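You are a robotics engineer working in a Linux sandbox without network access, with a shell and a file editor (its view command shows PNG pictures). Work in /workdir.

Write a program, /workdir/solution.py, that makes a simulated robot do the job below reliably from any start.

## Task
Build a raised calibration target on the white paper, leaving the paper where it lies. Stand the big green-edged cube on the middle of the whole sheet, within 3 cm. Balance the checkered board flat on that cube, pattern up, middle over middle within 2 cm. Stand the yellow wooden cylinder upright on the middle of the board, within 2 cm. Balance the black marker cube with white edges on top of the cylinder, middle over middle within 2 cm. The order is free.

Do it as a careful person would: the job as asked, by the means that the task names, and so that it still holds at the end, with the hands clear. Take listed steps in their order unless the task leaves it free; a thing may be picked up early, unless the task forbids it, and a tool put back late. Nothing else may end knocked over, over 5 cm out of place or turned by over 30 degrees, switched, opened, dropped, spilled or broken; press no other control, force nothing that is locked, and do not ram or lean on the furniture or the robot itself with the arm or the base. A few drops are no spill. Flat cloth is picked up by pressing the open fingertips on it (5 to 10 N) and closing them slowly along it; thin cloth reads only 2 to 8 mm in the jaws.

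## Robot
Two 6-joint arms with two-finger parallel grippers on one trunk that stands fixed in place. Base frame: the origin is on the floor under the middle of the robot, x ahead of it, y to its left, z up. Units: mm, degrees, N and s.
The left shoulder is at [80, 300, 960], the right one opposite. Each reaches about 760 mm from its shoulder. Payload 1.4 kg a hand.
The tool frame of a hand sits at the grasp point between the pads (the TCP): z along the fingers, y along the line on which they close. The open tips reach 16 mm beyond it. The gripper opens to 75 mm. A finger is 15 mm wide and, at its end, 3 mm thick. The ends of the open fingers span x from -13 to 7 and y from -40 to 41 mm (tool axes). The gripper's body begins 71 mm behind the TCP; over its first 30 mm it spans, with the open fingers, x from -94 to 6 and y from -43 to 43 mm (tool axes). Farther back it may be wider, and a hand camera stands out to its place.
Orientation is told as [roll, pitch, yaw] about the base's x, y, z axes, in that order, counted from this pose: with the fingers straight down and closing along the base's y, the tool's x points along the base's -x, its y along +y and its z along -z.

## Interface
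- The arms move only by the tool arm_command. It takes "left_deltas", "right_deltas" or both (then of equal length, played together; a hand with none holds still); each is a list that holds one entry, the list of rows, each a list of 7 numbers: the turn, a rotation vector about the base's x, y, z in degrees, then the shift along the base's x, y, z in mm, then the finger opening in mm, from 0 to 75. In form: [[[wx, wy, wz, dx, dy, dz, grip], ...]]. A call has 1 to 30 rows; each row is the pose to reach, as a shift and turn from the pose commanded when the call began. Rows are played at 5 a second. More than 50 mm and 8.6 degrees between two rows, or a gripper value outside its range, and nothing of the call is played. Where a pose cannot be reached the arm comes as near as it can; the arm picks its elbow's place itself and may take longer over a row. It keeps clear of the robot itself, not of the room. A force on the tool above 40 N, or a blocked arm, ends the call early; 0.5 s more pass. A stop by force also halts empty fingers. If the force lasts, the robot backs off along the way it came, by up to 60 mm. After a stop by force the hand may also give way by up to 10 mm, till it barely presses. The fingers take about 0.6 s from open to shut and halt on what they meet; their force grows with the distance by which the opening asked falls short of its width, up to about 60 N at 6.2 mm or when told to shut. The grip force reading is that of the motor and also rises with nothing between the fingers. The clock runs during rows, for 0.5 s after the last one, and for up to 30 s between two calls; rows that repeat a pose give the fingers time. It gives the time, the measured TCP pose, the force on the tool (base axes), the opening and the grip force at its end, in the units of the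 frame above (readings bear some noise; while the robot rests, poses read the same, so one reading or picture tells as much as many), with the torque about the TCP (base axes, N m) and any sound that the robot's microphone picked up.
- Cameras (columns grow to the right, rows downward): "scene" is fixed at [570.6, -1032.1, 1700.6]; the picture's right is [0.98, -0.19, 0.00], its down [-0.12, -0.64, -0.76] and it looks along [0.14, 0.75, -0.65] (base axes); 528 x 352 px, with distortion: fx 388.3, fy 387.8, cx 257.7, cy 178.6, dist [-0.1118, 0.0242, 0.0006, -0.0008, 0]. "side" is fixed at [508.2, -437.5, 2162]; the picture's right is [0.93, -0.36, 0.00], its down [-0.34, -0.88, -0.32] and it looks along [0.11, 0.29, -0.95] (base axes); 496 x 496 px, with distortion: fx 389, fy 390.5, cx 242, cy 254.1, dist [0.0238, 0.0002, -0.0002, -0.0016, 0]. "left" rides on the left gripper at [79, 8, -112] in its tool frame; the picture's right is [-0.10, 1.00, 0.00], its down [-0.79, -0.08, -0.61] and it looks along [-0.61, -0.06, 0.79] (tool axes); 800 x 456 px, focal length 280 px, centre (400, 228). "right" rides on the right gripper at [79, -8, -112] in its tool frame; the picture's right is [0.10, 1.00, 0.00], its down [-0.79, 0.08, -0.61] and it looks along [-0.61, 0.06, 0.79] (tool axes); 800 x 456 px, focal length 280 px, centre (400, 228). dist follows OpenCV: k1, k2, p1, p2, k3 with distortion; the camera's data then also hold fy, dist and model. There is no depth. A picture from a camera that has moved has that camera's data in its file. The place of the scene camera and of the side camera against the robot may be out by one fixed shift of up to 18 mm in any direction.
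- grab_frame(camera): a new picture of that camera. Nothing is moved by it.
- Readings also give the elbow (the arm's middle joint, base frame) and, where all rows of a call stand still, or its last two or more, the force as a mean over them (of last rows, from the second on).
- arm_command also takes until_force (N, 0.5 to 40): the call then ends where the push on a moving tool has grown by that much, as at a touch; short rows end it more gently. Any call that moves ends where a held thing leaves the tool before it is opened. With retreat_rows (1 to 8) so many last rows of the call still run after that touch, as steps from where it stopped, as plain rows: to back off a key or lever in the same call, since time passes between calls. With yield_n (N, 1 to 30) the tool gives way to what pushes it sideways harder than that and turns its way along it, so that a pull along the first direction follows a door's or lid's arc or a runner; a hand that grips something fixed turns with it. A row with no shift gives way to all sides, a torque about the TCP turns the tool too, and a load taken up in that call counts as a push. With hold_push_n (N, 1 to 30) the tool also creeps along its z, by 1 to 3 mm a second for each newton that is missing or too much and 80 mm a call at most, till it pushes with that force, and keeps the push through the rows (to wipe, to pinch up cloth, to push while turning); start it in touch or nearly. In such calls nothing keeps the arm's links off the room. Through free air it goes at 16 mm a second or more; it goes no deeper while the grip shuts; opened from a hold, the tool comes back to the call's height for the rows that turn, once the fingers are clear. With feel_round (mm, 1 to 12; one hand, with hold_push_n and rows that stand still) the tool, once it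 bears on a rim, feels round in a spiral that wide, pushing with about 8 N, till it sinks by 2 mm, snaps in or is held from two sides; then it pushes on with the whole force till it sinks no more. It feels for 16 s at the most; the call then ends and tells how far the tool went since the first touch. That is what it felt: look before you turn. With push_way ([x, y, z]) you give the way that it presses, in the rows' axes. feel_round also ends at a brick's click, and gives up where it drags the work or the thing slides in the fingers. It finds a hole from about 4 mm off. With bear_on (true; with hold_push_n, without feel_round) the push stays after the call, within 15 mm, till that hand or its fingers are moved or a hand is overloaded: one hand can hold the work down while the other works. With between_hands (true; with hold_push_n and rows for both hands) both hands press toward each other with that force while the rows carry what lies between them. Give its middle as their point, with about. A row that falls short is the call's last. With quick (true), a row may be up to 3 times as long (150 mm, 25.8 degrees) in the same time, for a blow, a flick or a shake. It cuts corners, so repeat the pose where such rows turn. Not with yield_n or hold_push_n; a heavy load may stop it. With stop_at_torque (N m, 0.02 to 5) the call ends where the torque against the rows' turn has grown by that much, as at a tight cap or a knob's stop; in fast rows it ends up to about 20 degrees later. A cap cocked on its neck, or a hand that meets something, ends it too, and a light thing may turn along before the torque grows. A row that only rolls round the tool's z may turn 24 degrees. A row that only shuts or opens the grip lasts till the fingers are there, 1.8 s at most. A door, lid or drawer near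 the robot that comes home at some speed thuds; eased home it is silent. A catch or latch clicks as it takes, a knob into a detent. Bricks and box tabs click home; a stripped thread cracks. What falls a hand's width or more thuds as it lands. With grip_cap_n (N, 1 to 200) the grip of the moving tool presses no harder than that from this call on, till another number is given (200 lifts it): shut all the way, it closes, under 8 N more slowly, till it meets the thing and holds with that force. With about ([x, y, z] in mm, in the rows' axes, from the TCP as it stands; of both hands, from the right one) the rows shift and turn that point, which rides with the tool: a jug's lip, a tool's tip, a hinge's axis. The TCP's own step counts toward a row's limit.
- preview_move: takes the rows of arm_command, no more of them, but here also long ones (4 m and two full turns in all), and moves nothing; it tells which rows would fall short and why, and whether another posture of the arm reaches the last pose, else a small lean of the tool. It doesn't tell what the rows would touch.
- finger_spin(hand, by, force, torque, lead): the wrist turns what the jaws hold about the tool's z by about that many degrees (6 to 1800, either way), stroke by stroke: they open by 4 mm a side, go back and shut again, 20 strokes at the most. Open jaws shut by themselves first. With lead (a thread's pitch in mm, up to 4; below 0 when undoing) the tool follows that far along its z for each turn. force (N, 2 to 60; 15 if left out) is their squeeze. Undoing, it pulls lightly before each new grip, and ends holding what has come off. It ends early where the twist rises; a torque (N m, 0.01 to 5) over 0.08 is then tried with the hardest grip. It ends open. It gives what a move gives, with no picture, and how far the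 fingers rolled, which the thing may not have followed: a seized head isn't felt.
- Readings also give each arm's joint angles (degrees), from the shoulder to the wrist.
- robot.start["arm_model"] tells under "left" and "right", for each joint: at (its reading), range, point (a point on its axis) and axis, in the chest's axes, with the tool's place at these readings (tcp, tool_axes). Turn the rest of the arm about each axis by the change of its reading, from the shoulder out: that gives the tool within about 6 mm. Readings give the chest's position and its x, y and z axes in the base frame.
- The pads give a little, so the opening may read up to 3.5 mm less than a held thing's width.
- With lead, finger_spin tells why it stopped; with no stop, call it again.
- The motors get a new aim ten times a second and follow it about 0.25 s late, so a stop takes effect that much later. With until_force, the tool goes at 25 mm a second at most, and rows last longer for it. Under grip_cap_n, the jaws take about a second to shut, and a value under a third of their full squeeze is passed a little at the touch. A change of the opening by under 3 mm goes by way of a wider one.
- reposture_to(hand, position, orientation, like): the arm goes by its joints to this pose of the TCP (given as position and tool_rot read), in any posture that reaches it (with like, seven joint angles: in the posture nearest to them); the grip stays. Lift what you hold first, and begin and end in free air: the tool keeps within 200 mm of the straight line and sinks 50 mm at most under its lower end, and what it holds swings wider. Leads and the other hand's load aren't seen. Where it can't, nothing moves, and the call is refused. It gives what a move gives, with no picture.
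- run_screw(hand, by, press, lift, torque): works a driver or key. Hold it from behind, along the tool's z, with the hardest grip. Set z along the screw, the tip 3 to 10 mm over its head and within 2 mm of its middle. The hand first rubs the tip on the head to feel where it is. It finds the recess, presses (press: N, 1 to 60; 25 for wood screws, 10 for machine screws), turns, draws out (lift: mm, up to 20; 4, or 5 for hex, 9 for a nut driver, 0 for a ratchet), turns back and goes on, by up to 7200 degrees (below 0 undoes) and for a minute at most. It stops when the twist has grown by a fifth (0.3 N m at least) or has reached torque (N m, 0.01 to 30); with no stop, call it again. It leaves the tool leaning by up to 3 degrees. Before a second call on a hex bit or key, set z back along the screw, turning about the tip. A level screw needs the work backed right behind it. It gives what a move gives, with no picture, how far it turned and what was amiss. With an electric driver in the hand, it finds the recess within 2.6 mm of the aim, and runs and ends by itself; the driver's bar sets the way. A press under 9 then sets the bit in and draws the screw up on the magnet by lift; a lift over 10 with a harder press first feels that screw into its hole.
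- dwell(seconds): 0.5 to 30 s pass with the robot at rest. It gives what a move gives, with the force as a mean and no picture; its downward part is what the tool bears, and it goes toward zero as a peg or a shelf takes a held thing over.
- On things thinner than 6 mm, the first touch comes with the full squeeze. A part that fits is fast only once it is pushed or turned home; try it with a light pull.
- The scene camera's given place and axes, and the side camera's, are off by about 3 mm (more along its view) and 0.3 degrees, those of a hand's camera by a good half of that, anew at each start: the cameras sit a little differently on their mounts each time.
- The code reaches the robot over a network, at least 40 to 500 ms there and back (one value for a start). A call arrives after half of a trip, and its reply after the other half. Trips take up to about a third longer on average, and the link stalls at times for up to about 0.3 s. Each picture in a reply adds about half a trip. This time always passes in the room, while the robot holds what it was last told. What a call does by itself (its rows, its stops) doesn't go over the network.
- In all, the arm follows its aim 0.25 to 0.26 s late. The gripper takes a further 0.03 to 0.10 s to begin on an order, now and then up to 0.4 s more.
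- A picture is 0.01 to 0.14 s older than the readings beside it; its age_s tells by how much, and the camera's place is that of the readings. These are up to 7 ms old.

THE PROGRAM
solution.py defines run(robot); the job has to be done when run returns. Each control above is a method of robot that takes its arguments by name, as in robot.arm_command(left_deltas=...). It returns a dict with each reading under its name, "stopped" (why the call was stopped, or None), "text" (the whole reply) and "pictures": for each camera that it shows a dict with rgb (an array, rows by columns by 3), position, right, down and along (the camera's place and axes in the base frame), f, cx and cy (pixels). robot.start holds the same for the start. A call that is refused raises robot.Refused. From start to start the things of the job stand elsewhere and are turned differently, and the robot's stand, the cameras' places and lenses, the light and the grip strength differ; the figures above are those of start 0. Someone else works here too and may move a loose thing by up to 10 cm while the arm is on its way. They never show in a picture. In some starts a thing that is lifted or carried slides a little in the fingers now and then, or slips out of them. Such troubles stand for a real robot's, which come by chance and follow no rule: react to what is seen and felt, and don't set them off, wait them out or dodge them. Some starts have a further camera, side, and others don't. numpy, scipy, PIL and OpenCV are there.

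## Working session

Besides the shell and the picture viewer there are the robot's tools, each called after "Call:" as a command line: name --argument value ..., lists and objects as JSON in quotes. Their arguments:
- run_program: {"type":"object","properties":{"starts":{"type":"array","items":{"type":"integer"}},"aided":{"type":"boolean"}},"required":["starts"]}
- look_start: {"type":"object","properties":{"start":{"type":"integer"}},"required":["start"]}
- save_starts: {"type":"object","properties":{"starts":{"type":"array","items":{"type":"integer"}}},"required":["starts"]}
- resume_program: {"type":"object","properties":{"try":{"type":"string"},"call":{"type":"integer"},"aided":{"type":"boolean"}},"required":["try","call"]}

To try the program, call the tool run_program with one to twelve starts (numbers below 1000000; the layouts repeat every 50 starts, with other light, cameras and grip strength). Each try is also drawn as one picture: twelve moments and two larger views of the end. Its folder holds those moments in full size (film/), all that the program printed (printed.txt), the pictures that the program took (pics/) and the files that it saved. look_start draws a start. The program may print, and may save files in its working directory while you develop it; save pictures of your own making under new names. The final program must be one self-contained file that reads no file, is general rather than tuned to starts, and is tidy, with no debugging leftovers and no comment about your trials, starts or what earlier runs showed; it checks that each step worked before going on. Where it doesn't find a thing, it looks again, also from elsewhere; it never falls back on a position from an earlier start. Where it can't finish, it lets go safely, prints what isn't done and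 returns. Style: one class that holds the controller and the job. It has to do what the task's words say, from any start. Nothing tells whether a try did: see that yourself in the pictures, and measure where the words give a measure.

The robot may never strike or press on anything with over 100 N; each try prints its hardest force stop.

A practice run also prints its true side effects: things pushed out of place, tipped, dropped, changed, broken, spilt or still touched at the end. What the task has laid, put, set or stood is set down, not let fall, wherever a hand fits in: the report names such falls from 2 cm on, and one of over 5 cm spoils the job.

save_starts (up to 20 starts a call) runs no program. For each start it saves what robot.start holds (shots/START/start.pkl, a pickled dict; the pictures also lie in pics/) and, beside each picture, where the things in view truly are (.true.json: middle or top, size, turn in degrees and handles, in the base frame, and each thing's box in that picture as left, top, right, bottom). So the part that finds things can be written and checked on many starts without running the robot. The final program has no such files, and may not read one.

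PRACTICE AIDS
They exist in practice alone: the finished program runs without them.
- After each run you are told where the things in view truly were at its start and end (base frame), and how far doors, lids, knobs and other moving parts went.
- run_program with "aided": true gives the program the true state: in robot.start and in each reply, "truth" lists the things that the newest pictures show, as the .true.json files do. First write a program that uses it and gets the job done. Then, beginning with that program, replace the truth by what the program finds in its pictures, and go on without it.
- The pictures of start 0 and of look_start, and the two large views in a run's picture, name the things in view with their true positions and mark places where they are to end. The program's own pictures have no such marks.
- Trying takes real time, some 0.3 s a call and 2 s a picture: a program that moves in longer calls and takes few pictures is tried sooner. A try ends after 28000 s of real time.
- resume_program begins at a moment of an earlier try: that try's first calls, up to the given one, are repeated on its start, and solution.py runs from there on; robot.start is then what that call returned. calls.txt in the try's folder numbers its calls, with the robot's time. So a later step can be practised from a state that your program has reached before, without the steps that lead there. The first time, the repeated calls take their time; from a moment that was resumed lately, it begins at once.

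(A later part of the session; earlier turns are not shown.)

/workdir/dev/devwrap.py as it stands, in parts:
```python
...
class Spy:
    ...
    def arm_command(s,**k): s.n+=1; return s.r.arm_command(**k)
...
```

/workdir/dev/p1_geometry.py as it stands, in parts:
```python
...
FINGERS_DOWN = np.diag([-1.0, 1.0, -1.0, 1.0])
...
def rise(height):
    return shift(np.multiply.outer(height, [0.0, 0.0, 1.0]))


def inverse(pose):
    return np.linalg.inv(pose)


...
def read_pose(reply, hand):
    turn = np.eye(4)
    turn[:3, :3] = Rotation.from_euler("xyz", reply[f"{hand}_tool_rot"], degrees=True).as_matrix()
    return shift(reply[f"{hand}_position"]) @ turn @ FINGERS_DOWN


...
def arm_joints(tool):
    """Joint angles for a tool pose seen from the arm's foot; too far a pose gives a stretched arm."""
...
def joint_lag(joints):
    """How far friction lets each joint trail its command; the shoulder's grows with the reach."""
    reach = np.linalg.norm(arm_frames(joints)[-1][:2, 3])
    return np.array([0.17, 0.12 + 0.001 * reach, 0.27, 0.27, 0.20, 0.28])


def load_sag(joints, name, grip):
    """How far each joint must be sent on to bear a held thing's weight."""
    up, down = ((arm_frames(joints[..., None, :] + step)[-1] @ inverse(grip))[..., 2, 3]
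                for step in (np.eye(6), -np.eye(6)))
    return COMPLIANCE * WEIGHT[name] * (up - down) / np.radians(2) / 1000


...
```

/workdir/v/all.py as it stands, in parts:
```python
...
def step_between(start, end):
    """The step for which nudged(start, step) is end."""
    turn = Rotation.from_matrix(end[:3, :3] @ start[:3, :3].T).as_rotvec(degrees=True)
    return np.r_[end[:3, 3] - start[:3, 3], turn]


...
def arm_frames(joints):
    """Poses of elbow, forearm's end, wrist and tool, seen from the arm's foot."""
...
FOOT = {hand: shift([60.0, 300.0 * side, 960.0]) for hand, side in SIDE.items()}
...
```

```bash
cd /workdir/runs/014_start10; ls; ls film; sed -n 1,140p log.txt | cut -c1-230
```

```text
calls.txt
film
film.png
log.txt
look00.jpg
look00.pkl
look01.jpg
look01.pkl
look02.jpg
look02.pkl
look03.jpg
look03.pkl
look04.jpg
look04.pkl
look05.jpg
look05.pkl
look06.jpg
look06.pkl
look07.jpg
look07.pkl
look08.jpg
look08.pkl
look09.jpg
look09.pkl
look10.jpg
look10.pkl
look11.jpg
look11.pkl
look12.jpg
look12.pkl
look13.jpg
look13.pkl
look14.jpg
look14.pkl
look15.jpg
look15.pkl
look16.jpg
look16.pkl
look17.jpg
look17.pkl
look18.jpg
look18.pkl
look19.jpg
look19.pkl
look20.jpg
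look20.pkl
look21.jpg
look21.pkl
look22.jpg
look22.pkl
look23.jpg
look23.pkl
look24.jpg
look24.pkl
moves.pkl
pics
printed.txt
solution.py
00_0s.png
01_17s.png
02_41s.png
03_62s.png
04_80s.png
05_97s.png
06_120s.png
07_145s.png
08_175s.png
09_208s.png
10_249s.png
11_288s.png
[1 2s]    glide l miss [ 3.   1.7 -2.   0.8 -1.1  0. ] F [-4. -3. -3.] w 75.0 at [341. 522. 996.] el 67
[3 8s]    glide r miss [-1.8  0.  -0.1  0.  -0.1 -0. ] F [-5.  0. -1.] w 74.9 at [ 399. -299.  995.] el 71
[5 14s]    travel l miss [-1.6  0.7 -1.   0.2 -0.3  0.5] F [-6.  1. -3.] w 75.0 at [466. 273. 985.] el 58
[6 14s] look0 l  pap[-6.7  3.7  0.3] gre[-20.1  -3.9   0. ] cyl[ 5.   7.4 -0. ]
[7 18s]    travel l miss [ 3.2 -1.  -1.6  0.  -0.4 -0. ] F [-7.  1. -3.] w 75.0 at [ 533.  250. 1021.] el 44
[8 18s] look1 l  pap[-21.1  -3.3   0.3] cyl[-20.5  -6.1  -0. ]
[9 21s]    travel l miss [-0.7  1.2 -2.   0.1  0.4  0.3] F [ 6. -2.  2.] w 75.0 at [ 478.   98. 1007.] el 73
[10 21s] look2 l  pap[-23.2  -2.7   0.3] boa[-26.7  -3.6   0. ] mar[-23.7  -0.7   0. ] blu[-26.8  -6.5  -0. ]
[11 27s]    travel l miss [ 0.  -0.6  0.2 -0.2 -0.1  0.2] F [-4.  3. -3.] w 75.0 at [439.  87. 982.] el 61
[12 27s] look3 l  pap[-23.4  -2.3   0.3] boa[-25.7  -3.3   0. ] mar[-23.6  -1.2   0. ]
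[13 32s]    travel l miss [ 0.3 -1.2 -0.1 -0.2  0.3 -0.5] F [2. 1. 2.] w 75.0 at [ 295.  496. 1022.] el 104
[14 35s]    travel r miss [-1.  -1.9  2.2  0.1 -0.2 -0.1] F [-7. -0. -2.] w 74.9 at [ 467. -273.  984.] el 57
[15 35s] look4 r  pap[-13.    5.1   0.3] boa[-12.1   3.7   0.1] mar[-12.8   3.7  -0.1]
[16 38s]    travel r miss [ 1.6  2.6 -3.9 -0.2  0.2  0.2] F [-2.  0. -1.] w 74.9 at [ 533. -250. 1020.] el 39
[17 38s] look5 r  pap[-12.8   5.7   0.3] boa[-11.6   4.4   0.2] cyl[-11.1   6.5  -0.1] blu[-9.4  4.5 -0.1]
[18 41s]    travel r miss [ 1.  -0.7 -1.  -0.   0.5  0.1] F [5. 1. 2.] w 74.9 at [ 479.  -98. 1007.] el 69
[19 41s] look6 r  pap[-14.    5.9   0.2] gre[-15.6   5.6   0.1] mar[-13.8   4.9   0. ] cyl[-12.6   6.5  -0.1]
[20 44s]    travel r miss [-1.1  1.   0.4  0.1  0.1  0.1] F [-6. -3. -3.] w 74.9 at [440. -87. 981.] el 57
[21 44s] look7 r  pap[-14.1   5.9   0.3] boa[-13.2   5.    0.1] gre[-15.8   5.4   0.1] mar[-13.9   4.9   0. ] cyl[-12.8   6.5  -0.1]
[22 48s]    travel r miss [-0.5  1.1 -0.1 -0.  -0.   0.2] F [ 2. -1.  3.] w 74.9 at [ 300. -501. 1033.] el 105
[23 52s]    travel r miss [-0.5 -1.8 -1.6  0.3  0.   0. ] F [-4. -1. -1.] w 74.9 at [ 375. -279.  985.] el 78
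[24 52s] look8 r  pap[-14.2   6.3   0.3] boa[-13.1   5.3   0.1] mar[-13.9   5.2   0. ] edge 315.4
[24 52s] PLAN green direct left ease 1.06 pitch 44 heading 52 offsets [inf inf inf inf] grip [0. 0. 3.]
[25 56s]    travel r miss [ 0.6 -0.6  0.1  0.  -0.  -0. ] F [ 2. -1.  3.] w 74.9 at [ 301. -501. 1035.] el 104
[26 56s]    fingers l 75.0 75.0 0.0
[27 60s]    travel l miss [ 1.7 -2.7 -1.7 -0.2  0.  -0.1] F [0. 1. 3.] w 75.0 at [391. 277. 936.] el 117
[28 60s] look9 l  gre[-15.9   4.6   0. ] edge 312.3
[29 62s]    glide l miss [-1.6  0.1 -1.2  0.2  0.2  0.2] F [-0. -0.  2.] w 75.0 at [396. 281. 929.] el 119
[30 65s]    glide l miss [-0.2 -0.2  0.8  0.  -0.1 -0.2] F [-1. -1.  2.] w 75.0 at [417. 309. 893.] el 123
[31 65s] look10 l  gre[-16.2   5.    0. ] edge 312.5
[32 68s]    fingers l 0 59.6 52.2
[33 70s]    glide l miss [-0.4  1.3 -0.2  0.2  0.4 -0.1] F [ 0.  1. -4.] w 59.6 at [417. 307. 924.] el 118
[34 75s]    travel l miss [ 0.2  0.3  0.4 -0.1 -0.5  0. ] F [-4.  4. -2.] w 59.6 at [566. -24. 925.] el 61
[35 75s] look11 l  pap[-14.    5.7   0.3] boa[-12.7   4.6   0.1] gre[-13.8   5.3  -0.9] blu[-10.7   4.6  -0. ] grip[-1.2 -0.5 -0.5 -0.  -0.  -0. ]
[36 78s]    glide l miss [ 0.5  1.9 -4.4  0.3  0.3  0.2] F [-2.  0.  0.] w 59.6 at [566. -23. 903.] el 64
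[37 80s]    glide l miss [-0.3 -0.4 -1.3  0.1  0.1 -0. ] F [-2.  1. -3.] w 59.6 at [566. -23. 903.] el 64
[38 80s] look12 l  pap[-14.    5.7   0.3] boa[-12.8   4.7   0.1] gre[-14.1   6.1  -0.3] grip[ 0.   0.1  0.1 -0.  -0.  -0. ]
[39 84s]    glide l miss [ 1.4 -0.7 -0.8 -0.3 -0.3 -0. ] F [ 2. -2.  0.] w 59.6 at [565. -23. 892.] el 66
[40 86s]    unload l miss [-0.9 -0.2 -1.1  0.2  0.1 -0.3] F [-4.  2.  1.] w 59.6 at [567. -24. 891.] el 66
[41 88s]    fingers l 75.0 74.4 0.0
[42 91s]    glide l miss [-2.5  0.  -1.8  0.4  0.2 -0.1] F [ 5. -4.  1.] w 74.4 at [534.   3. 933.] el 77
[43 91s] look13 l  pap[-13.    6.    0.4] boa[-11.6   5.    0.2] gre[-12.9   6.8   0.6] mar[-12.7   4.7   0.1]
[43 91s] PLAN board pull right ease 1.04 pitch 21 heading 0 offsets [1.5 inf inf inf] grip 
[44 97s]    travel l miss [ 2.2 -0.1  2.1 -0.  -0.1 -0.3] F [3. 1. 2.] w 74.4 at [ 298.  499. 1023.] el 104
[45 100s]    travel r miss [-1.3 -2.3  0.5  0.1  0.  -0.2] F [-4.  0.  0.] w 74.9 at [ 560. -287.  933.] el 54
[46 100s] look14 r  pap[-13.1   6.3   0.5] boa[-11.4   5.2   0.2] gre[-12.7   6.6   0.5] blu[-9.   5.5 -0.1]
[47 103s]    glide r miss [ 1.2  1.3  2.2 -0.2 -0.3  0.1] F [ 3. -0.  2.] w 74.9 at [ 560. -286.  901.] el 60
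[48 106s]    glide r miss [-2.8 -0.9 -3.7 -0.   0.5 -0.1] F [-2. -1.  1.] w 74.9 at [ 560. -286.  883.] el 65
[49 108s]    glide r miss [-1.2  1.1 -1.3  0.1  0.3  0. ] F [-7. -0. -1.] w 74.9 at [ 560. -286.  883.] el 64
[50 112s]    glide r miss [ 7.   0.4  2.2 -0.1 -1.2  0.2] F [ 4. -0.  0.] w 74.9 at [ 389. -287.  882.] el 118
[51 114s]    glide r miss [ 3.1  0.4  2.8  0.1 -1.3 -0. ] F [4. 0. 1.] w 74.9 at [ 389. -287.  882.] el 119
[52 116s]    glide r miss [ 2.2 -0.4  2.7  0.1 -0.6  0. ] F [-2. -0.  1.] w 74.9 at [ 389. -287.  882.] el 119
[53 118s]    glide r miss [-2.4  1.  -1.8 -0.1  0.6 -0.1] F [-2. -1. -1.] w 74.9 at [ 395. -287.  884.] el 117
[54 120s]    glide r miss [-4.6 -0.  -1.7  0.   1.3 -0.1] F [ 1.  0. -3.] w 74.9 at [ 395. -287.  932.] el 109
[55 123s]    travel r miss [-1.1 -0.5  0.3 -0.1  0.2  0.1] F [-0. -1. -2.] w 74.9 at [ 319. -280.  984.] el 101
[56 123s] look15 r  pap[-13.1   6.2   0.5] boa[-10.5   4.3   0. ] mar[-12.8   4.8   0.1] edge 316.5
[56 123s] PLAN board pull right ease 1.04 pitch 9 heading 37 offsets [1.8 inf inf inf] grip 
[57 128s]    travel r miss [-0.7 -1.2  0.5 -0.   0.2  0.1] F [-5.  2. -0.] w 74.9 at [ 427. -352.  932.] el 85
[58 128s] look16 r  boa[-10.8   4.    0. ] mar[-12.7   4.7   0.1] edge 317.0
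[59 131s]    glide r miss [ 1.6  0.3  2.2 -0.4 -0.5  0.2] F [-0.  0.  1.] w 74.9 at [ 427. -352.  900.] el 90
[60 133s]    glide r miss [-0.  -0.8 -2.3 -0.2  0.  -0.1] F [ 1. -1.  2.] w 74.9 at [ 427. -352.  882.] el 94
[61 137s]    glide r miss [ 5.7  0.2  1.5  0.2 -1.2  0.4] F [ 4.  0. -0.] w 74.9 at [ 394. -396.  882.] el 100
[62 139s]    glide r miss [ 4.  -1.1  0.9 -0.4 -1.2  0.2] F [3. 0. 0.] w 74.9 at [ 394. -396.  882.] el 101
[63 141s]    glide r miss [ 2.5 -0.6  1.1 -0.2 -0.6  0.2] F [-2.  2. -0.] w 74.9 at [ 394. -396.  882.] el 100
[64 142s]    glide r miss [-3.1  1.6 -0.   0.2  0.6 -0.2] F [-4.  1. -2.] w 74.9 at [ 400. -396.  884.] el 99
[65 145s]    glide r miss [-3.8  0.7 -1.   0.2  0.9 -0. ] F [ 0. -0. -2.] w 74.9 at [ 400. -396.  932.] el 90
[66 147s]    travel r miss [1.8 0.9 0.5 0.1 0.1 0.2] F [ 0.  1. -2.] w 74.9 at [ 344. -397.  985.] el 82
[67 147s] look17 r  pap[-12.7   6.4   0.5] boa[-11.5   3.3   0.1] gre[-12.4   6.5   0.4] edge 317.0
[67 147s] PLAN board direct left ease 0.85 pitch 68 heading -77 offsets [ 2. inf inf inf] grip [-59.  -19.5   0. ]
[68 151s]    travel r miss [ 1.1 -0.8  0.7  0.3  0.1 -0.1] F [ 2. -2.  2.] w 74.9 at [ 304. -501. 1033.] el 104
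[69 152s]    fingers l 52.0 51.7 0.1
[71 160s]    travel l miss [ 0.1 -0.3 -1.4  0.1 -0.   0.1] F [1. 1. 2.] w 51.7 at [ 283. -299.  951.] el 92
[72 160s] look18 l  boa[-11.5   3.3   0.1] edge 317.5
[73 164s]    glide l miss [-1.6  1.6 -3.7  0.8  0.2 -0.1] F [-1.  5.  1.] w 51.7 at [ 285. -308.  887.] el 92
[74 165s]    glide l miss [ 2.1 -0.2  0.4 -0.3 -0.   0.4] F [-1.  3.  2.] w 51.7 at [ 285. -308.  887.] el 92
[75 168s]    glide l miss [ 0.3  0.  -0.8 -0.3 -0.1 -0.1] F [-2.  6.  2.] w 51.7 at [ 295. -354.  869.] el 74
[76 168s] look19 l  boa[-11.5   3.4   0.1]
[77 171s]    fingers l 0 17.5 53.0
[78 175s] TROUBLE stopped in row 15 (left hand): the arm was blocked; the commanded pose is now the measured one 15 []
[78 175s] Setback the left hand stopped in row 15 (left hand): the arm was blocked; the commanded pose is now the measured one
[79 177s]    glide l miss [  1.3   3.7 -14.3   1.7   0.6   0.2] F [-2.  9. -1.] w 17.5 at [ 298. -358.  932.] el 73
[80 180s] TROUBLE fell short 19 ['right hand out of reach, approached as far as the arm can: row 12 (row 12: the arm would meet the other arm; short by 32.0 mm and 4.0 degrees)']
[80 180s] Setback the right hand fell short
[81 181s] TROUBLE fell short 8 ['left hand out of reach, approached as far as the arm can: row 1 (row 1: the arm would meet the other arm; short by 4.0 mm and 0.0 degrees)']
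[81 181s] Setback the left hand fell short
[82 182s] TROUBLE fell short 9 ['right hand out of reach, approached as far as the arm can: row 1 (row 1: the arm would meet the other arm; short by 12.0 mm and 1.0 degrees)']
[82 182s] Setback the right hand fell short
[83 183s] TROUBLE fell short 10 ['left hand out of reach, approached as far as the arm can: row 1 (row 1: the arm would meet the other arm; short by 4.0 mm and 0.0 degrees)']
[83 183s] Setback the left hand fell short
[84 185s]    travel r miss [ 0.4 -2.2 -0.4 -0.7  0.4 -0.2] F [4. 1. 1.] w 74.9 at [505. -73. 989.] el 74
[85 185s] look20 r  pap[-12.9   6.5   0.5] gre[-12.5   6.6   0.4] mar[-12.6   5.    0.2] cyl[-10.7   7.9  -0.1] grip[0. 0. 0. 0. 0. 0.] edge 312.5
[86 190s]    travel r miss [-0.3 -1.1 -0.5  0.   0.4  0.3] F [ 2. -1.  1.] w 74.9 at [ 303. -501. 1032.] el 104
[86 190s] Setback the checkered board cannot be set down as it is held
[87 194s] TROUBLE stopped in row 10 (left hand): the arm was blocked; the commanded pose is now the measured one 10 []
[87 194s] Setback the left hand stopped in row 10 (left hand): the arm was blocked; the commanded pose is now the measured one
[88 197s] TROUBLE fell short 21 ['right hand out of reach, approached as far as the arm can: row 15 (row 15: the arm would meet the other arm; short by 19.0 mm and 2.0 degrees)']
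[88 197s] Setback the right hand fell short
[89 201s]    travel r miss [ 3.1  2.5  2.1 -0.5 -0.2 -0.1] F [ 2. -1.  2.] w 74.9 at [ 303. -501. 1032.] el 104
[90 204s] TROUBLE fell short 19 ['right hand out of reach, approached as far as the arm can: row 11 (row 11: the arm would meet the other arm; short by 5.0 mm and 1.0 degrees)']
[90 204s] Setback the right hand fell short
[91 208s]    travel r miss [ 1.9 -0.9 -1.3  0.3  0.4  0.8] F [ 2. -2.  2.] w 74.9 at [ 303. -501. 1032.] el 104
[92 211s] TROUBLE fell short 20 ['right hand out of reach, approached as far as the arm can: row 11 (row 11: the arm would meet the other arm; short by 5.0 mm and 0.0 degrees)']
[92 211s] Setback the right hand fell short
[93 212s] TROUBLE stopped in row 2 (left hand): the arm was blocked; the commanded pose is now the measured one 9 ['left hand out of reach, approached as far as the arm can: row 1 (row 1: the arm would meet the other arm; short by
[93 212s] Setback the left hand stopped in row 2 (left hand): the arm was blocked; the commanded pose is now the measured one
[94 214s]    travel r miss [-2.9 -0.4 -2.8 -0.2  0.4 -0.2] F [5. 2. 2.] w 74.9 at [495. -55. 989.] el 78
[95 214s] look21 r  pap[-12.9   6.5   0.5] gre[-12.5   6.5   0.3] cyl[-10.6   8.   -0.1] grip[0. 0. 0. 0. 0. 0.]
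[96 220s]    travel r miss [-0.2 -0.2  2.   0.3 -0.1 -0.1] F [ 3. -1.  2.] w 74.9 at [ 303. -501. 1032.] el 104
[96 220s] Setback the checkered board cannot be set down as it is held
[97 222s] TROUBLE stopped in row 9 (left hand): the arm was blocked; the commanded pose is now the measured one 9 []
[97 222s] Setback the left hand stopped in row 9 (left hand): the arm was blocked; the commanded pose is now the measured one
[98 226s] TROUBLE fell short 19 ['right hand out of reach, approached as far as the arm can: row 12 (row 12: the arm would meet the other arm; short by 30.0 mm and 4.0 degrees)']
[98 226s] Setback the right hand fell short
[99 226s] TROUBLE fell short 9 ['left hand out of reach, approached as far as the arm can: row 1 (row 1: the arm would meet the other arm; short by 3.0 mm and 0.0 degrees)']
[99 226s] Setback the left hand fell short
[100 229s]    travel r miss [ 0.7  0.3 -4.  -0.3  0.2  0.2] F [5. 1. 1.] w 74.9 at [513. -98. 977.] el 84
[101 229s] look22 r  pap[-12.9   6.5   0.6] gre[-12.5   6.5   0.3] mar[-12.6   5.    0.2] cyl[-10.5   8.   -0.2] grip[0. 0. 0. 0. 0. 0.]
[102 234s]    travel r miss [ 1.6 -1.8 -0.4  0.2 -0.3  0.6] F [ 2. -1.  2.] w 74.9 at [ 303. -502. 1032.] el 104
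[102 234s] Setback the checkered board cannot be set down as it is held
[103 237s] TROUBLE stopped in row 10 (left hand): the arm was blocked; the commanded pose is now the measured one 10 []
[103 237s] Setback the left hand stopped in row 10 (left hand): the arm was blocked; the commanded pose is now the measured one
[104 241s]    travel r miss [ 3.9 -2.1 -0.   0.1  0.2  1.3] F [-4. -3. -3.] w 74.9 at [ 414.  -99. 1089.] el 62
[105 241s] look23 r  pap[-12.8   6.6   0.6] gre[-12.5   6.5   0.3] cyl[-10.5   8.1  -0.2] grip[0. 0. 0. 0. 0. 0.] edge 314.1
[106 246s]    travel r miss [ 5.3 -1.   0.6  0.1 -0.2  1.2] F [ 2. -1.  2.] w 74.9 at [ 303. -502. 1032.] el 104
[106 246s] Setback the checkered board cannot be set down as it is held
[107 249s] TROUBLE stopped in row 9 (left hand): the arm was blocked; the commanded pose is now the measured one 9 []
[107 249s] Setback the left hand stopped in row 9 (left hand): the arm was blocked; the commanded pose is now the measured one
[108 253s]    travel r miss [ 8.7 -1.  -2.1 -0.3  0.4  1.5] F [-0. -1.  1.] w 74.9 at [ 414.  -99. 1089.] el 60
[109 253s] look24 r  pap[-12.8   6.6   0.6] gre[-12.5   6.5   0.3] cyl[-10.6   8.1  -0.2] grip[0. 0. 0. 0. 0. 0.] edge 314.0
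[110 257s]    travel r miss [ 5.4 -2.  -0.3  0.2  0.4  1.7] F [ 3. -1.  2.] w 74.9 at [ 303. -502. 1032.] el 103
[110 257s] Setback the checkered board cannot be set down as it is held
[111 260s]    glide l miss [ -0.7   6.2 -13.4   2.3   0.6   0.2] F [ 1. -7. -1.] w 17.5 at [ 295. -339.  958.] el 66
[112 263s] TROUBLE fell short 20 ['right hand out of reach, approached as far as the arm can: row 13 (row 13: the arm would meet the other arm; short by 38.0 mm and 7.0 degrees)']
[112 263s] Setback the right hand fell short
[113 264s] TROUBLE fell short 8 ['left hand out of reach, approached as far as the arm can: row 2 (row 2: the arm would meet the other arm; short by 9.0 mm and 0.0 degrees)']
[113 264s] Setback the left hand fell short
[114 265s] TROUBLE fell short 9 ['right hand out of reach, approached as far as the arm can: row 1 (row 1: the arm would meet the other arm; short by 9.0 mm and 2.0 degrees)']
[114 265s] Setback the right hand fell short
[115 266s] TROUBLE fell short 10 ['left hand out of reach, approached as far as the arm can: row 1 (row 1: the arm would meet the other arm; short by 4.0 mm and 0.0 degrees)']
[115 266s] Setback the left hand fell short
```

```bash
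cd /workdir/dev; cat mont.py; python -c "
import cv2,numpy as np
fs=['05_97s','06_120s','07_145s','08_175s']
ims=[cv2.imread('/workdir/runs/014_start10/film/%s.png'%f) for f in fs]
print([i.shape for i in ims])
cv2.imwrite('/workdir/v/a.png',np.vstack([np.hstack(ims[:2]),np.hstack(ims[2:])]))
"; grep -v '^ *$' ../runs/014_start10/calls.txt | sed -n 44,56p | cut -c1-200
```

```text
import cv2,numpy as np
def mont(ims,cols=2,out='/workdir/v/a.png',w=800):
    o=[]
    for im in ims:
        o.append(cv2.resize(im,(w,int(w*ims[0].shape[0]/ims[0].shape[1])),interpolation=cv2.INTER_AREA if w<im.shape[1] else cv2.INTER_CUBIC))
    while len(o)%cols: o.append(o[0]*0)
    cv2.imwrite(out,np.vstack([np.hstack(o[i:i+cols]) for i in range(0,len(o),cols)])[:,:,::-1])
[(400, 640, 3), (400, 640, 3), (400, 640, 3), (400, 640, 3)]
44 96.6 s arm_command
45 100.2 s arm_command
46 100.3 s grab_frame
47 102.9 s arm_command
48 105.7 s arm_command
49 107.7 s arm_command
50 112.4 s arm_command
51 114.2 s arm_command
52 116.0 s arm_command
53 117.8 s arm_command
54 120.4 s arm_command
55 122.7 s arm_command
56 122.7 s grab_frame
```

View /workdir/v/a.png

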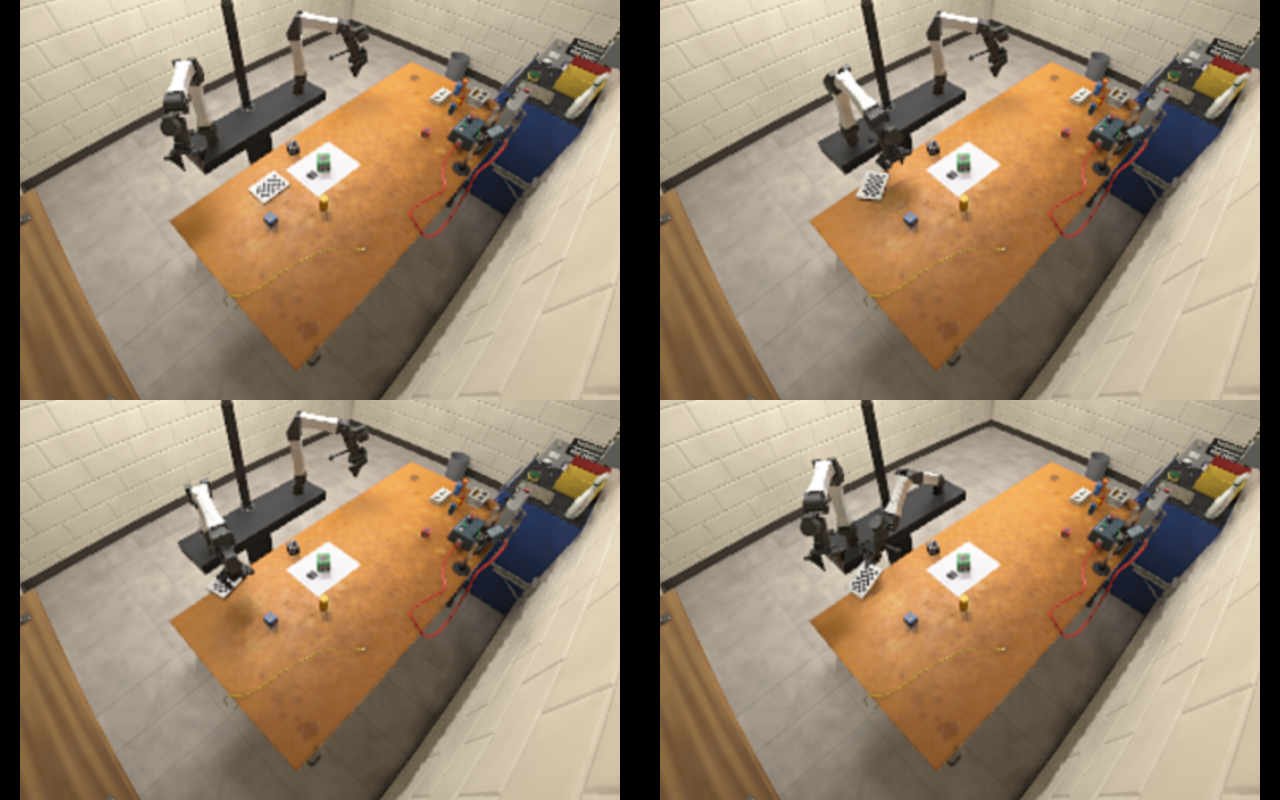

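```bash
cd /workdir/runs; for r in 012_start10 013_start10 015_start0; do echo == $r; cat $r/printed.txt | cut -c1-250 | head -60; done; cat ../dev/x1.py
```

```text
== 012_start10
[ 0.  0. 40.] dev 5.6 mm 2.0 deg z 944 F [2.1, -2.9, -1.6] None
[0. 0. 6.] dev 1.3 mm 1.4 deg z 945 F [0.5, 0.3, -2.7] None
[0. 0. 6.] dev 3.8 mm 0.8 deg z 947 F [-0.1, 0.2, -3.6] None
[0. 0. 6.] dev 7.9 mm 0.4 deg z 949 F [0.6, -0.4, -3.6] None
[0. 0. 6.] dev 12.3 mm 0.8 deg z 951 F [-0.5, -0.6, -3.0] None
[0. 0. 6.] dev 16.4 mm 1.5 deg z 953 F [0.9, 0.7, -2.8] None
[0. 0. 6.] dev 20.5 mm 2.2 deg z 955 F [1.7, -0.6, -4.6] None
[0. 0. 6.] dev 24.6 mm 2.8 deg z 957 F [-0.5, -0.5, -5.2] None
[0. 0. 6.] dev 28.9 mm 3.6 deg z 959 F [1.1, 1.1, -4.9] None
[0. 0. 6.] dev 33.0 mm 4.3 deg z 961 F [0.1, 0.0, -5.7] None
[0. 0. 6.] dev 37.2 mm 5.0 deg z 962 F [0.8, 0.3, -4.4] None
[0. 0. 6.] dev 43.2 mm 6.2 deg z 963 F [-0.8, 0.6, -0.7] stopped in row 3 (left hand): the arm was blocked; the commanded pose is now the measured one
one row, no hold
[ 0.  0. 15.] dev 55.4 mm 7.0 deg z 966 F [0.0, -2.3, -3.2] None
[ 0.  0. 15.] dev 66.2 mm 8.9 deg z 970 F [-0.3, 0.5, -5.9] None
[ 0.  0. 15.] dev 77.2 mm 10.9 deg z 974 F [0.0, 1.4, -5.4] None
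down
[ 0.  0. -6.] dev 71.7 mm 10.9 deg z 974 F [1.0, -1.1, -2.9] None
[ 0.  0. -6.] dev 63.3 mm 10.2 deg z 976 F [2.1, -2.0, -1.1] None
[ 0.  0. -6.] dev 59.6 mm 9.8 deg z 974 F [0.0, -1.7, -0.2] None
up, long hold
[ 0.  0. 40.] dev 76.4 mm 11.0 deg z 997 F [0.7, 0.3, -5.1] None
[ 0.  0. 40.] dev 77.1 mm 11.0 deg z 1036 F [0.2, 0.1, -5.0] None
[0. 0. 0.] dev 77.0 mm 11.0 deg z 1036 F [0.3, -0.2, -3.9] None
== 013_start10
2 0 dev [ -2.6   6.6 -32.9   5.6   2.6   0.7] 6.25 deg z 932 t 1.0 None
10 15 dev [ -2.9   6.8 -22.9   4.7   2.3   0.6] 5.31 deg z 937 t 2.6 None
13 0 dev [ -1.9   5.9 -23.4   4.6   2.5   0.6] 5.31 deg z 938 t 3.2 None
23 0 dev [ -2.1   7.1 -23.4   4.6   2.6   0.5] 5.35 deg z 938 t 5.2 None
26 0 dev [ -1.8   6.3 -23.3   4.6   2.8   0.7] 5.47 deg z 938 t 5.7 None
== 015_start0
470 15 ok ('83.8mm 2.33deg', array([  9.8,   4.5, -12. ])) stop None ('83.8mm 2.33deg', array([  9.8,   4.5, -12. ])) [-9.3, -2.4, 36.9]
450 55 ok ('29.1mm 4.30deg', array([3.4, 0.5, 0.3])) stop stopped in row 3 (left hand): the force on the tool pas ('35.6mm 5.60deg', array([3.9, 0.4, 1.2])) [-0.7, 0.9, 0.6]
740 50 ok ('95.8mm 6.28deg', array([ 6.5,  4.3, -4.6])) stop None ('95.8mm 6.28deg', array([ 6.5,  4.3, -4.6])) [-4.7, -0.8, 20.8]
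4 ('stopped in row 5 (left hand): the force on the tool passed its limit at 40 N (the readings are from after the stop); the commanded pose is now the measured one', '24.8mm 0.81deg', array([ 3.3,  1.3, -3.9]))

np.set_printoptions(precision=1,suppress=True,linewidth=200)
def run(robot):
    h='left'; cmd=FOOT[h]@arm_frames(np.array(A0))[-1]; r=robot.start
    def go(zs,**k):
        nonlocal cmd,r
        t=r['time_s']; r=robot.arm_command(left_deltas=[[[0,0,0,0,0,z,0] for z in zs]],**k); cmd=rise(zs[-1])@cmd; m=read_pose(r,h); d=step_between(m,cmd)
        print(len(zs),zs[-1],'dev',d,'%.2f deg'%np.linalg.norm(d[3:]),'z %.0f'%m[2,3],'t %.1f'%(r['time_s']-t),r['stopped'])
        return r['stopped']
    go([0,0])
    go([-8,-16,-24]+[-30]*2+[-15,0,15,15,15])
    go([-15,-30,-40]+[-45]*5+[-30,-15,0,0,0])
    go([-15,-30,-40]+[-45]*15+[-30,-15,0,0,0])
    go([-15,-30,-45,-60]+[-75]*15+[-60,-45,-30,-15,0,0,0])
```

```bash
cd /workdir/dev; cat > m4.py <<'EOF'
exec(open('load.py').read())
np.set_printoptions(precision=2,suppress=True,linewidth=220)
for r,ns in (('011_start22',(70,71,72,73,74,75)),('011_start10',(65,66,67,68)),('014_start10',(78,79,87,97,103,107,111))):
    M=pickle.load(open(f'/workdir/runs/{r}/moves.pkl','rb'))
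    for m in M:
        if m['n'] in ns:
            f=lambda q:(FOOT[m['hand']]@arm_frames(q)[-1])
            print(r,m['n'],m['hand'],m['held'] and m['held'][0],'q0',m['q0'],'a0-q0',m['a0']-m['q0'],'\n    goal',m['path'][-1],'sag',m['sag'],'q-goal',m['q']-m['path'][-1],'z0 %.0f zgoal %.0f z %.0f'%(f(m['q0'])[2,3],f(m['path'][-1])[2,3],f(m['q'])[2,3]),'sagdev',step_between(f(m['path'][-1]),f(m['path'][-1]+m['sag'])))
EOF
python m4.py; grep -n -A12 "PLAN board direct" ../runs/011_start22/printed.txt | cut -c1-200 | head -40
```

```text
011_start22 71 right board q0 [ -45.17   29.63  134.58   74.94   73.33 -109.36] a0-q0 [-0.09 -1.36 -0.02  0.93  0.99 -1.36] 
    goal [ 31.17  44.78 104.94 -66.61  30.84  92.85] sag [0. 0. 0. 0. 0. 0.] q-goal [-0.01  0.05  0.33  3.25 -0.24 -0.4 ] z0 916 zgoal 997 z 980 sagdev [0. 0. 0. 0. 0. 0.]
011_start22 72 right board q0 [ 31.16  44.83 105.28 -63.35  30.6   92.45] a0-q0 [0. 0. 0. 0. 0. 0.] 
    goal [ 31.16  41.73 105.05 -60.03  30.6   92.45] sag [0. 0. 0. 0. 0. 0.] q-goal [-0.    0.43  0.21 -0.52 -0.11 -0.13] z0 980 zgoal 1000 z 996 sagdev [0. 0. 0. 0. 0. 0.]
011_start22 73 left None q0 [ 40.45  -9.99 105.41  49.89  -0.27  -0.53] a0-q0 [-0.28 -0.45 -0.14  0.38  0.07  0.25] 
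    goal [-19.08  33.73  50.3   65.55   2.08  -0.05] sag [-0.  0.  0.  0.  0. -0.] q-goal [ 0.06 -0.6   1.97 -0.95  0.03 -0.11] z0 1034 zgoal 1035 z 1031 sagdev [0. 0. 0. 0. 0. 0.]
011_start22 75 left None q0 [-19.01  33.15  52.13  64.66   2.13  -0.23] a0-q0 [-0.24  1.19 -2.11  1.16  0.15  0.46] 
    goal [ 40. -10. 105.  50.   0.   0.] sag [ 0. -0.  0.  0.  0.  0.] q-goal [ 0.1   0.4  -0.1  -0.09  0.24  0.49] z0 1031 zgoal 1036 z 1035 sagdev [0. 0. 0. 0. 0. 0.]
011_start10 66 left board q0 [-66.25  42.16 108.54 -50.3  -22.62 -96.37] a0-q0 [-0.19  0.91  0.58  4.57  0.79  0.39] 
    goal [-66.2   36.75 107.86 -44.2  -22.67 -96.38] sag [0. 0. 0. 0. 0. 0.] q-goal [0.2  0.7  0.54 2.56 0.1  0.43] z0 932 zgoal 967 z 945 sagdev [0. 0. 0. 0. 0. 0.]
011_start10 67 left board q0 [-66.01  37.45 108.4  -41.64 -22.56 -95.96] a0-q0 [0. 0. 0. 0. 0. 0.] 
    goal [-65.98  34.57 107.64 -38.   -22.59 -95.97] sag [0. 0. 0. 0. 0. 0.] q-goal [-0.01  0.55 -0.18  0.28  0.    0.46] z0 945 zgoal 965 z 959 sagdev [0. 0. 0. 0. 0. 0.]
011_start10 68 right None q0 [-39.89  -9.7  104.75  50.25  -0.09   0.16] a0-q0 [-0.28 -0.75  0.52 -0.52  0.29 -0.44] 
    goal [29.73 27.25 59.92 59.27 -2.09  1.59] sag [ 0.  0.  0.  0. -0.  0.] q-goal [ 0.28  0.46 -0.1   0.59 -0.28  0.34] z0 1036 zgoal 1042 z 1038 sagdev [0. 0. 0. 0. 0. 0.]
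014_start10 78 left board q0 [-74.37  58.92  73.68 -34.8   -2.66 -88.45] a0-q0 [-0.16  1.15  0.33  5.4   0.25  0.1 ] 
    goal [-74.34  55.08  73.   -30.27  -2.7  -88.46] sag [ 0.   -1.07 -0.76 -3.36  0.08 -0.71] q-goal [ 0.09  0.71  0.53  1.95  0.11 -0.01] z0 941 zgoal 973 z 952 sagdev [ 0.89 -2.25 33.75 -4.83 -2.1   0.02]
014_start10 79 left board q0 [-74.25  55.8   73.53 -28.32  -2.59 -88.47] a0-q0 [ 0.   -0.24 -0.49 -3.09  0.   -0.43] 
    goal [-74.23  53.64  72.74 -25.37  -2.61 -88.47] sag [ 0.   -1.06 -0.76 -3.33  0.12 -0.71] q-goal [ 0.19  0.59  0.63  0.58 -0.06  0.02] z0 952 zgoal 972 z 958 sagdev [ 1.23 -3.08 33.41 -4.79 -2.1   0.01]
014_start10 87 left board q0 [-74.11  54.19  73.35 -24.74  -2.62 -88.34] a0-q0 [-0.   -0.01  0.05 -0.05  0.03 -0.1 ] 
    goal [-74.09  52.17  72.29 -21.65  -2.64 -88.35] sag [ 0.   -1.06 -0.76 -3.31  0.13 -0.7 ] q-goal [ 0.06  0.31 -1.33  1.82 -0.03  0.58] z0 958 zgoal 978 z 977 sagdev [ 1.38 -3.38 33.18 -4.76 -2.1   0.01]
014_start10 97 left board q0 [-74.07  52.71  71.37 -18.19  -2.71 -87.55] a0-q0 [ 0.01 -0.25 -0.58 -2.82 -0.04 -0.33] 
    goal [-74.04  50.95  69.88 -14.93  -2.73 -87.56] sag [ 0.   -1.05 -0.76 -3.26  0.16 -0.69] q-goal [ 0.03  0.42  0.91  0.87 -0.12  0.2 ] z0 964 zgoal 984 z 968 sagdev [ 1.65 -3.94 32.78 -4.71 -2.09 -0.  ]
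014_start10 103 left board q0 [-74.01  51.37  70.88 -14.26  -2.85 -87.35] a0-q0 [ 0.01  0.01 -0.01  0.01 -0.01 -0.  ] 
    goal [-73.99  49.75  69.12 -10.88  -2.87 -87.36] sag [ 0.   -1.05 -0.76 -3.22  0.18 -0.68] q-goal [ 0.03  0.61  0.37  1.32 -0.05  0.22] z0 968 zgoal 988 z 972 sagdev [ 1.82 -4.32 32.35 -4.67 -2.08 -0.01]
014_start10 107 left board q0 [-73.96  50.36  69.53  -9.7   -2.91 -87.13] a0-q0 [ 0.   -0.24 -0.53 -2.81 -0.01 -0.41] 
    goal [-73.94  48.93  67.44  -6.19  -2.93 -87.14] sag [ 0.   -1.04 -0.76 -3.18  0.2  -0.67] q-goal [ 0.02  0.3   0.82  1.27 -0.2   0.28] z0 973 zgoal 993 z 977 sagdev [ 1.98 -4.65 31.88 -4.62 -2.06 -0.01]
014_start10 111 left board q0 [-73.92  49.24  68.27  -4.93  -3.08 -86.95] a0-q0 [ 0.01 -0.24 -0.49 -2.9  -0.05 -0.31] 
    goal [-73.9   48.01  65.85  -1.28  -3.11 -86.96] sag [ 0.   -1.03 -0.75 -3.13  0.22 -0.66] q-goal [ 0.07  0.03  1.05  1.31  0.09 -0.03] z0 977 zgoal 997 z 983 sagdev [ 2.15 -5.   31.27 -4.56 -2.04 -0.02]
57:[56 108s] PLAN board direct right ease 0.97 pitch 83 heading 60 offsets [ 1. inf inf inf] grip [ 59. -39.   0.]
58-[57 109s]    fingers r 52.0 52.0 0.1
59-[59 118s]    travel r miss [ 0.5 -1.7 -3.9 -1.9 -0.9  0.2] F [0. 1. 1.] w 52.0 at [ 315. -382.  928.] el 126
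60-[60 118s] look16 r  pap boa[-14.2  -3.9   0.3] gre[-8.7 -3.7  0.4]
61-[61 122s]    glide r miss [ 0.5 -0.6  2.2 -0.   0.  -0.5] F [-2.  0.  2.] w 52.0 at [ 317. -372.  875.] el 127
62-[62 124s]    glide r miss [-1.6  1.5  3.5 -1.1 -1.7  0.4] F [-2. -0.  0.] w 52.0 at [ 342. -329.  869.] el 133
63-[63 126s]    glide r miss [ 1.2  0.2  1.2 -1.8 -2.9  0.2] F [-3. -3. -0.] w 52.0 at [ 342. -329.  869.] el 133
64-[64 127s]    glide r miss [ 1.  -1.3  1.  -1.2 -1.9  0.1] F [-2. -1. -1.] w 52.0 at [ 342. -329.  869.] el 133
65-[65 129s]    glide r miss [-1.5  2.7  1.7 -0.6 -1.3  0.4] F [-3. -5. -2.] w 52.0 at [ 342. -329.  869.] el 133
66-[66 129s] look17 r  gre[-8.6 -3.7  0.4]
67-[67 132s]    fingers r 0 18.1 48.4
68-[68 134s]    glide r miss [ 0.6  0.8 -1.3  0.3  0.   0.1] F [-2. -2. -4.] w 17.7 at [ 340. -325.  917.] el 134
69-Setback: the right hand stopped in row 28 (right hand): the arm was blocked; the commanded pose is now the measured one.
```

```bash
cd /workdir/dev; python - <<'EOF'
exec(open('load.py').read())
np.set_printoptions(precision=3,suppress=True,linewidth=220)
M=pickle.load(open('/workdir/runs/014_start10/moves.pkl','rb'))
m=[m for m in M if m['n']==78][0]
print(m['a0'].tolist()); print(m['held'][1].round(4).tolist())
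open('x3h.py','w').write('A0=%r\nGRIP=np.array(%r)\n'%(m['a0'].tolist(),m['held'][1].tolist()))
EOF
cat > x3.py <<'EOF'

np.set_printoptions(precision=1,suppress=True,linewidth=200)
def run(robot):
    h='left'; F=lambda q:FOOT[h]@arm_frames(q)[-1]; cmd=F(np.array(A0)); r=robot.start
    J=lambda T:arm_joints(inverse(FOOT[h])@T)
    def send(poses,tag='',**k):
        nonlocal cmd,r
        t=r['time_s']; z0=read_pose(r,h)[2,3]
        rows=[[*map(float,np.roll(step_between(cmd,p),3)),0] for p in poses]
        try: r=robot.arm_command(left_deltas=[rows],**k)
        except robot.Refused as e: print(tag,'refused',e); return
        m=read_pose(r,h); cmd=poses[-1]; d=step_between(m,cmd); q=J(m)
        print(tag,len(rows),k,'dev %.1fmm %.2fdeg'%(np.linalg.norm(d[:3]),np.linalg.norm(d[3:])),J(cmd)-q,'z %.0f>%.0f'%(z0,m[2,3]),'t %.1f'%(r['time_s']-t),'F',r[h+'_ft_force'],(r['stopped'] or '')[:50],[l[:100] for l in r['text'].split('\n') if 'reach' in l])
        if r['stopped']:
            s=load_sag(q,'board',GRIP); lag=joint_lag(q); cmd=F(q+s-np.clip(s,-lag,lag))
        return r['stopped']
    def up(zs,tag='',**k): return send([rise(z)@cmd for z in zs],tag,**k)
    def to(q):
        a=J(cmd); g=np.array(q,float); g=g+load_sag(g,'board',GRIP)-joint_lag(g)*np.sign(load_sag(g,'board',GRIP))
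        n=int(np.abs(g-a).max()/2.5)+3
        return send([F(a+(g-a)*t) for t in np.linspace(0,1,min(n,27))[1:]]+[F(g)]*2,'to')
    up(list(range(10,151,10))+[140,130,120,120,120],'lift')
    Q=[-45,45,65,-20,0,-88]
    to(Q); s=load_sag(J(read_pose(r,h)),'board',GRIP); print('sag',s,step_between(F(np.array(Q)),F(Q+s)))
    ramp=[8,16,24,32,40]
    for tag,zs,k in (('A',ramp+[40]*2,{}),('B',ramp+[40]*15,{}),('C',ramp,{}),('D1',ramp+[40,40,22],{}),('D3',ramp+[40,40,22,22,22],{}),('D0',ramp+[22,22,22],{}),
                     ('E',ramp+[40]*2,dict(until_force=40)),('G',ramp+[40]*2,dict(yield_n=30)),('H',ramp+[40]*2,dict(quick=True)),('I',ramp+[40]*2,dict(stop_at_torque=5)),('B2',ramp+[40]*15+[22]*4,{})):
        up(zs,tag,**k); up([0,0,0],'   still'); to(Q)
    T=rise(40)@cmd; e=Rotation.from_matrix((T@FINGERS_DOWN)[:3,:3]).as_euler('xyz',degrees=True)
    r=robot.reposture_to(hand=h,position=T[:3,3].tolist(),orientation=e.tolist()); print('reposture',step_between(read_pose(r,h),T),r['stopped'],r['text'][:300])
EOF
cat p1_geometry.py x3h.py x3.py > ../solution.py
```

```text
[-74.53326684126225, 60.069405111284574, 74.01843825930617, -29.393631634261325, -2.407100195683616, -88.35128318589926]
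[[-0.0, 0.0, 1.0, -54.8269], [1.0, 0.0, -0.0, -19.5469], [-0.0, 1.0, -0.0, -0.0], [0.0, 0.0, 0.0, 1.0]]
```

Call:
resume_program --try "014_start10" --call 77 --aided true

```text
start 10: the program ran to its end; ended at 249 s after 36 calls; force stops 0; side effects: checker board is still touched; picture: runs/016_start10/film.png
truly, at the start (base frame, mm): test cube middle [433.0, 304.0, 890.0], turned 52.0 degrees; workbench top top [714.0, -80.0, 860.0], turned -90.0 degrees; calibration board middle [499.0, -292.0, 869.0], turned -90.0 degrees; wooden cylinder middle [739.0, -200.0, 895.0], turned 17.0 degrees; marker cube middle [405.0, -62.0, 885.0], turned 69.0 degrees; test cube middle [637.0, -400.0, 880.0], turned -90.0 degrees; paper sheet middle [580.0, -30.0, 860.0], its own corners [[477.0, 113.0, 860.0], [467.0, -166.0, 861.0], [683.0, -173.0, 860.0], [693.0, 106.0, 861.0]], 100% lying open
truly, at the end (base frame, mm): test cube middle [579.0, -32.0, 890.0], turned -41.0 degrees; workbench top top [714.0, -80.0, 860.0], turned -90.0 degrees; calibration board middle [665.0, -200.0, 1089.0], turned -46.0 degrees; wooden cylinder middle [739.0, -200.0, 895.0], turned 17.0 degrees; marker cube middle [405.0, -62.0, 885.0], turned 69.0 degrees; paper sheet middle [580.0, -30.0, 860.0], its own corners [[477.0, 113.0, 860.0], [467.0, -166.0, 861.0], [683.0, -173.0, 860.0], [693.0, 106.0, 861.0]], 100% lying open; test cube middle [637.0, -400.0, 880.0], turned -90.0 degrees; sensor plug middle [976.0, -240.0, 866.0], turned 36.0 degrees
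1116>1099 t 1.6 F [4.8, -3.0, -1.1]  []
D0 8 {} dev 61.9mm 10.24deg [-0.1 -1.7 -1.1 -7.3  0.1 -1.4] z 1099>1099 t 2.7 F [-0.3, 1.1, -0.6] stopped in row 8 (left hand): the arm was blocked; []
   still 3 {} dev 20.5mm 3.85deg [-0.  -0.2 -0.5 -3.1  0.  -0.4] z 1099>1098 t 1.2 F [0.1, 0.0, -1.4]  []
to 7 {} dev 40.0mm 6.05deg [-0.1 -1.5 -0.5 -3.9  0.1 -1.1] z 1098>1098 t 2.0 F [3.7, -4.6, -1.4]  []
E 7 {'until_force': 40} dev 61.3mm 9.11deg [-0.1 -1.5 -2.5 -5.   0.1 -1.7] z 1098>1117 t 3.1 F [-0.1, 0.4, -0.7] stopped in row 7 (left hand): the arm was blocked; []
   still 3 {} dev 20.6mm 3.86deg [-0.  -0.2 -0.5 -3.1  0.  -0.4] z 1117>1117 t 1.1 F [-0.6, 0.3, -1.2]  []
to 8 {} dev 38.6mm 6.10deg [-0.  -1.6  0.1 -4.5  0.  -0.8] z 1117>1100 t 2.2 F [3.3, -5.2, -0.6]  []
G 7 {'yield_n': 30} dev 40.1mm 5.61deg [-0.1 -1.3 -1.4 -2.9  0.1 -0.8] z 1100>1138 t 2.0 F [-3.2, 3.3, -4.6]  []
   still 3 {} dev 39.9mm 5.61deg [-0.1 -1.3 -1.3 -2.9  0.1 -0.8] z 1138>1139 t 1.2 F [-3.0, 2.8, -4.7]  []
to 7 {} dev 36.4mm 6.01deg [-0.  -1.6  0.4 -4.8 -0.  -0.8] z 1139>1102 t 2.0 F [3.0, -2.9, 0.0]  []
H 7 {'quick': True} dev 40.1mm 5.61deg [-0.  -1.3 -1.4 -2.9  0.1 -0.8] z 1102>1138 t 2.0 F [-3.3, 3.5, -4.7]  []
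   still 3 {} dev 39.9mm 5.61deg [-0.  -1.3 -1.4 -2.9  0.1 -0.8] z 1138>1139 t 1.2 F [-2.7, 3.4, -3.2]  []
to 7 {} dev 42.7mm 6.40deg [ 0.  -1.7 -0.5 -4.2 -0.  -0.8] z 1139>1096 t 1.9 F [5.4, -4.6, -0.7]  []
I 7 {'stop_at_torque': 5} dev 63.9mm 9.55deg [-0.  -1.5 -2.6 -5.3  0.2 -1.4] z 1096>1115 t 2.5 F [-0.2, 0.3, -1.0] stopped in row 7 (left hand): the arm was blocked; []
   still 3 {} dev 20.7mm 3.96deg [ 0.  -0.3 -0.4 -3.3 -0.1 -0.4] z 1115>1114 t 1.2 F [0.6, 0.6, -0.4]  []
to 8 {} dev 42.9mm 6.83deg [-0.  -1.7 -0.1 -4.9 -0.1 -1. ] z 1114>1096 t 2.2 F [5.0, -3.7, -1.4]  []
B2 24 {} dev 68.4mm 11.06deg [ 0.1 -2.  -1.3 -7.6  0.  -1.7] z 1096>1092 t 5.9 F [-0.6, 1.3, -1.4] stopped in row 24 (left hand): the arm was blocked []
   still 3 {} dev 20.6mm 3.84deg [ 0.  -0.2 -0.6 -3.   0.  -0.4] z 1092>1092 t 1.2 F [-0.4, 0.5, -0.7]  []
to 7 {} dev 40.4mm 5.89deg [-0.  -1.9 -0.1 -3.9  0.1 -0.7] z 1092>1098 t 2.0 F [4.6, -4.3, -1.1]  []
reposture [-3.5  4.5 41.1 -3.2 -4.2  0.1] None time_s: 248.5
left_position: [587.2, -166.5, 1137.2]
left_tool_rot: [88.6, -2.3, -135.0]
left_ft_force: [0.4, -0.7, -3.5]
left_ft_torque: [-0.05, 0.02, -0.04]
left_gripper_width: 17.6
left_grip_force: 53.2
left_joint angles: [45.1, 46.1, 0.0, 57.2, -11.9, 90.0, -87.7]
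left_elbow: [207.3, 150.7, 1143
```

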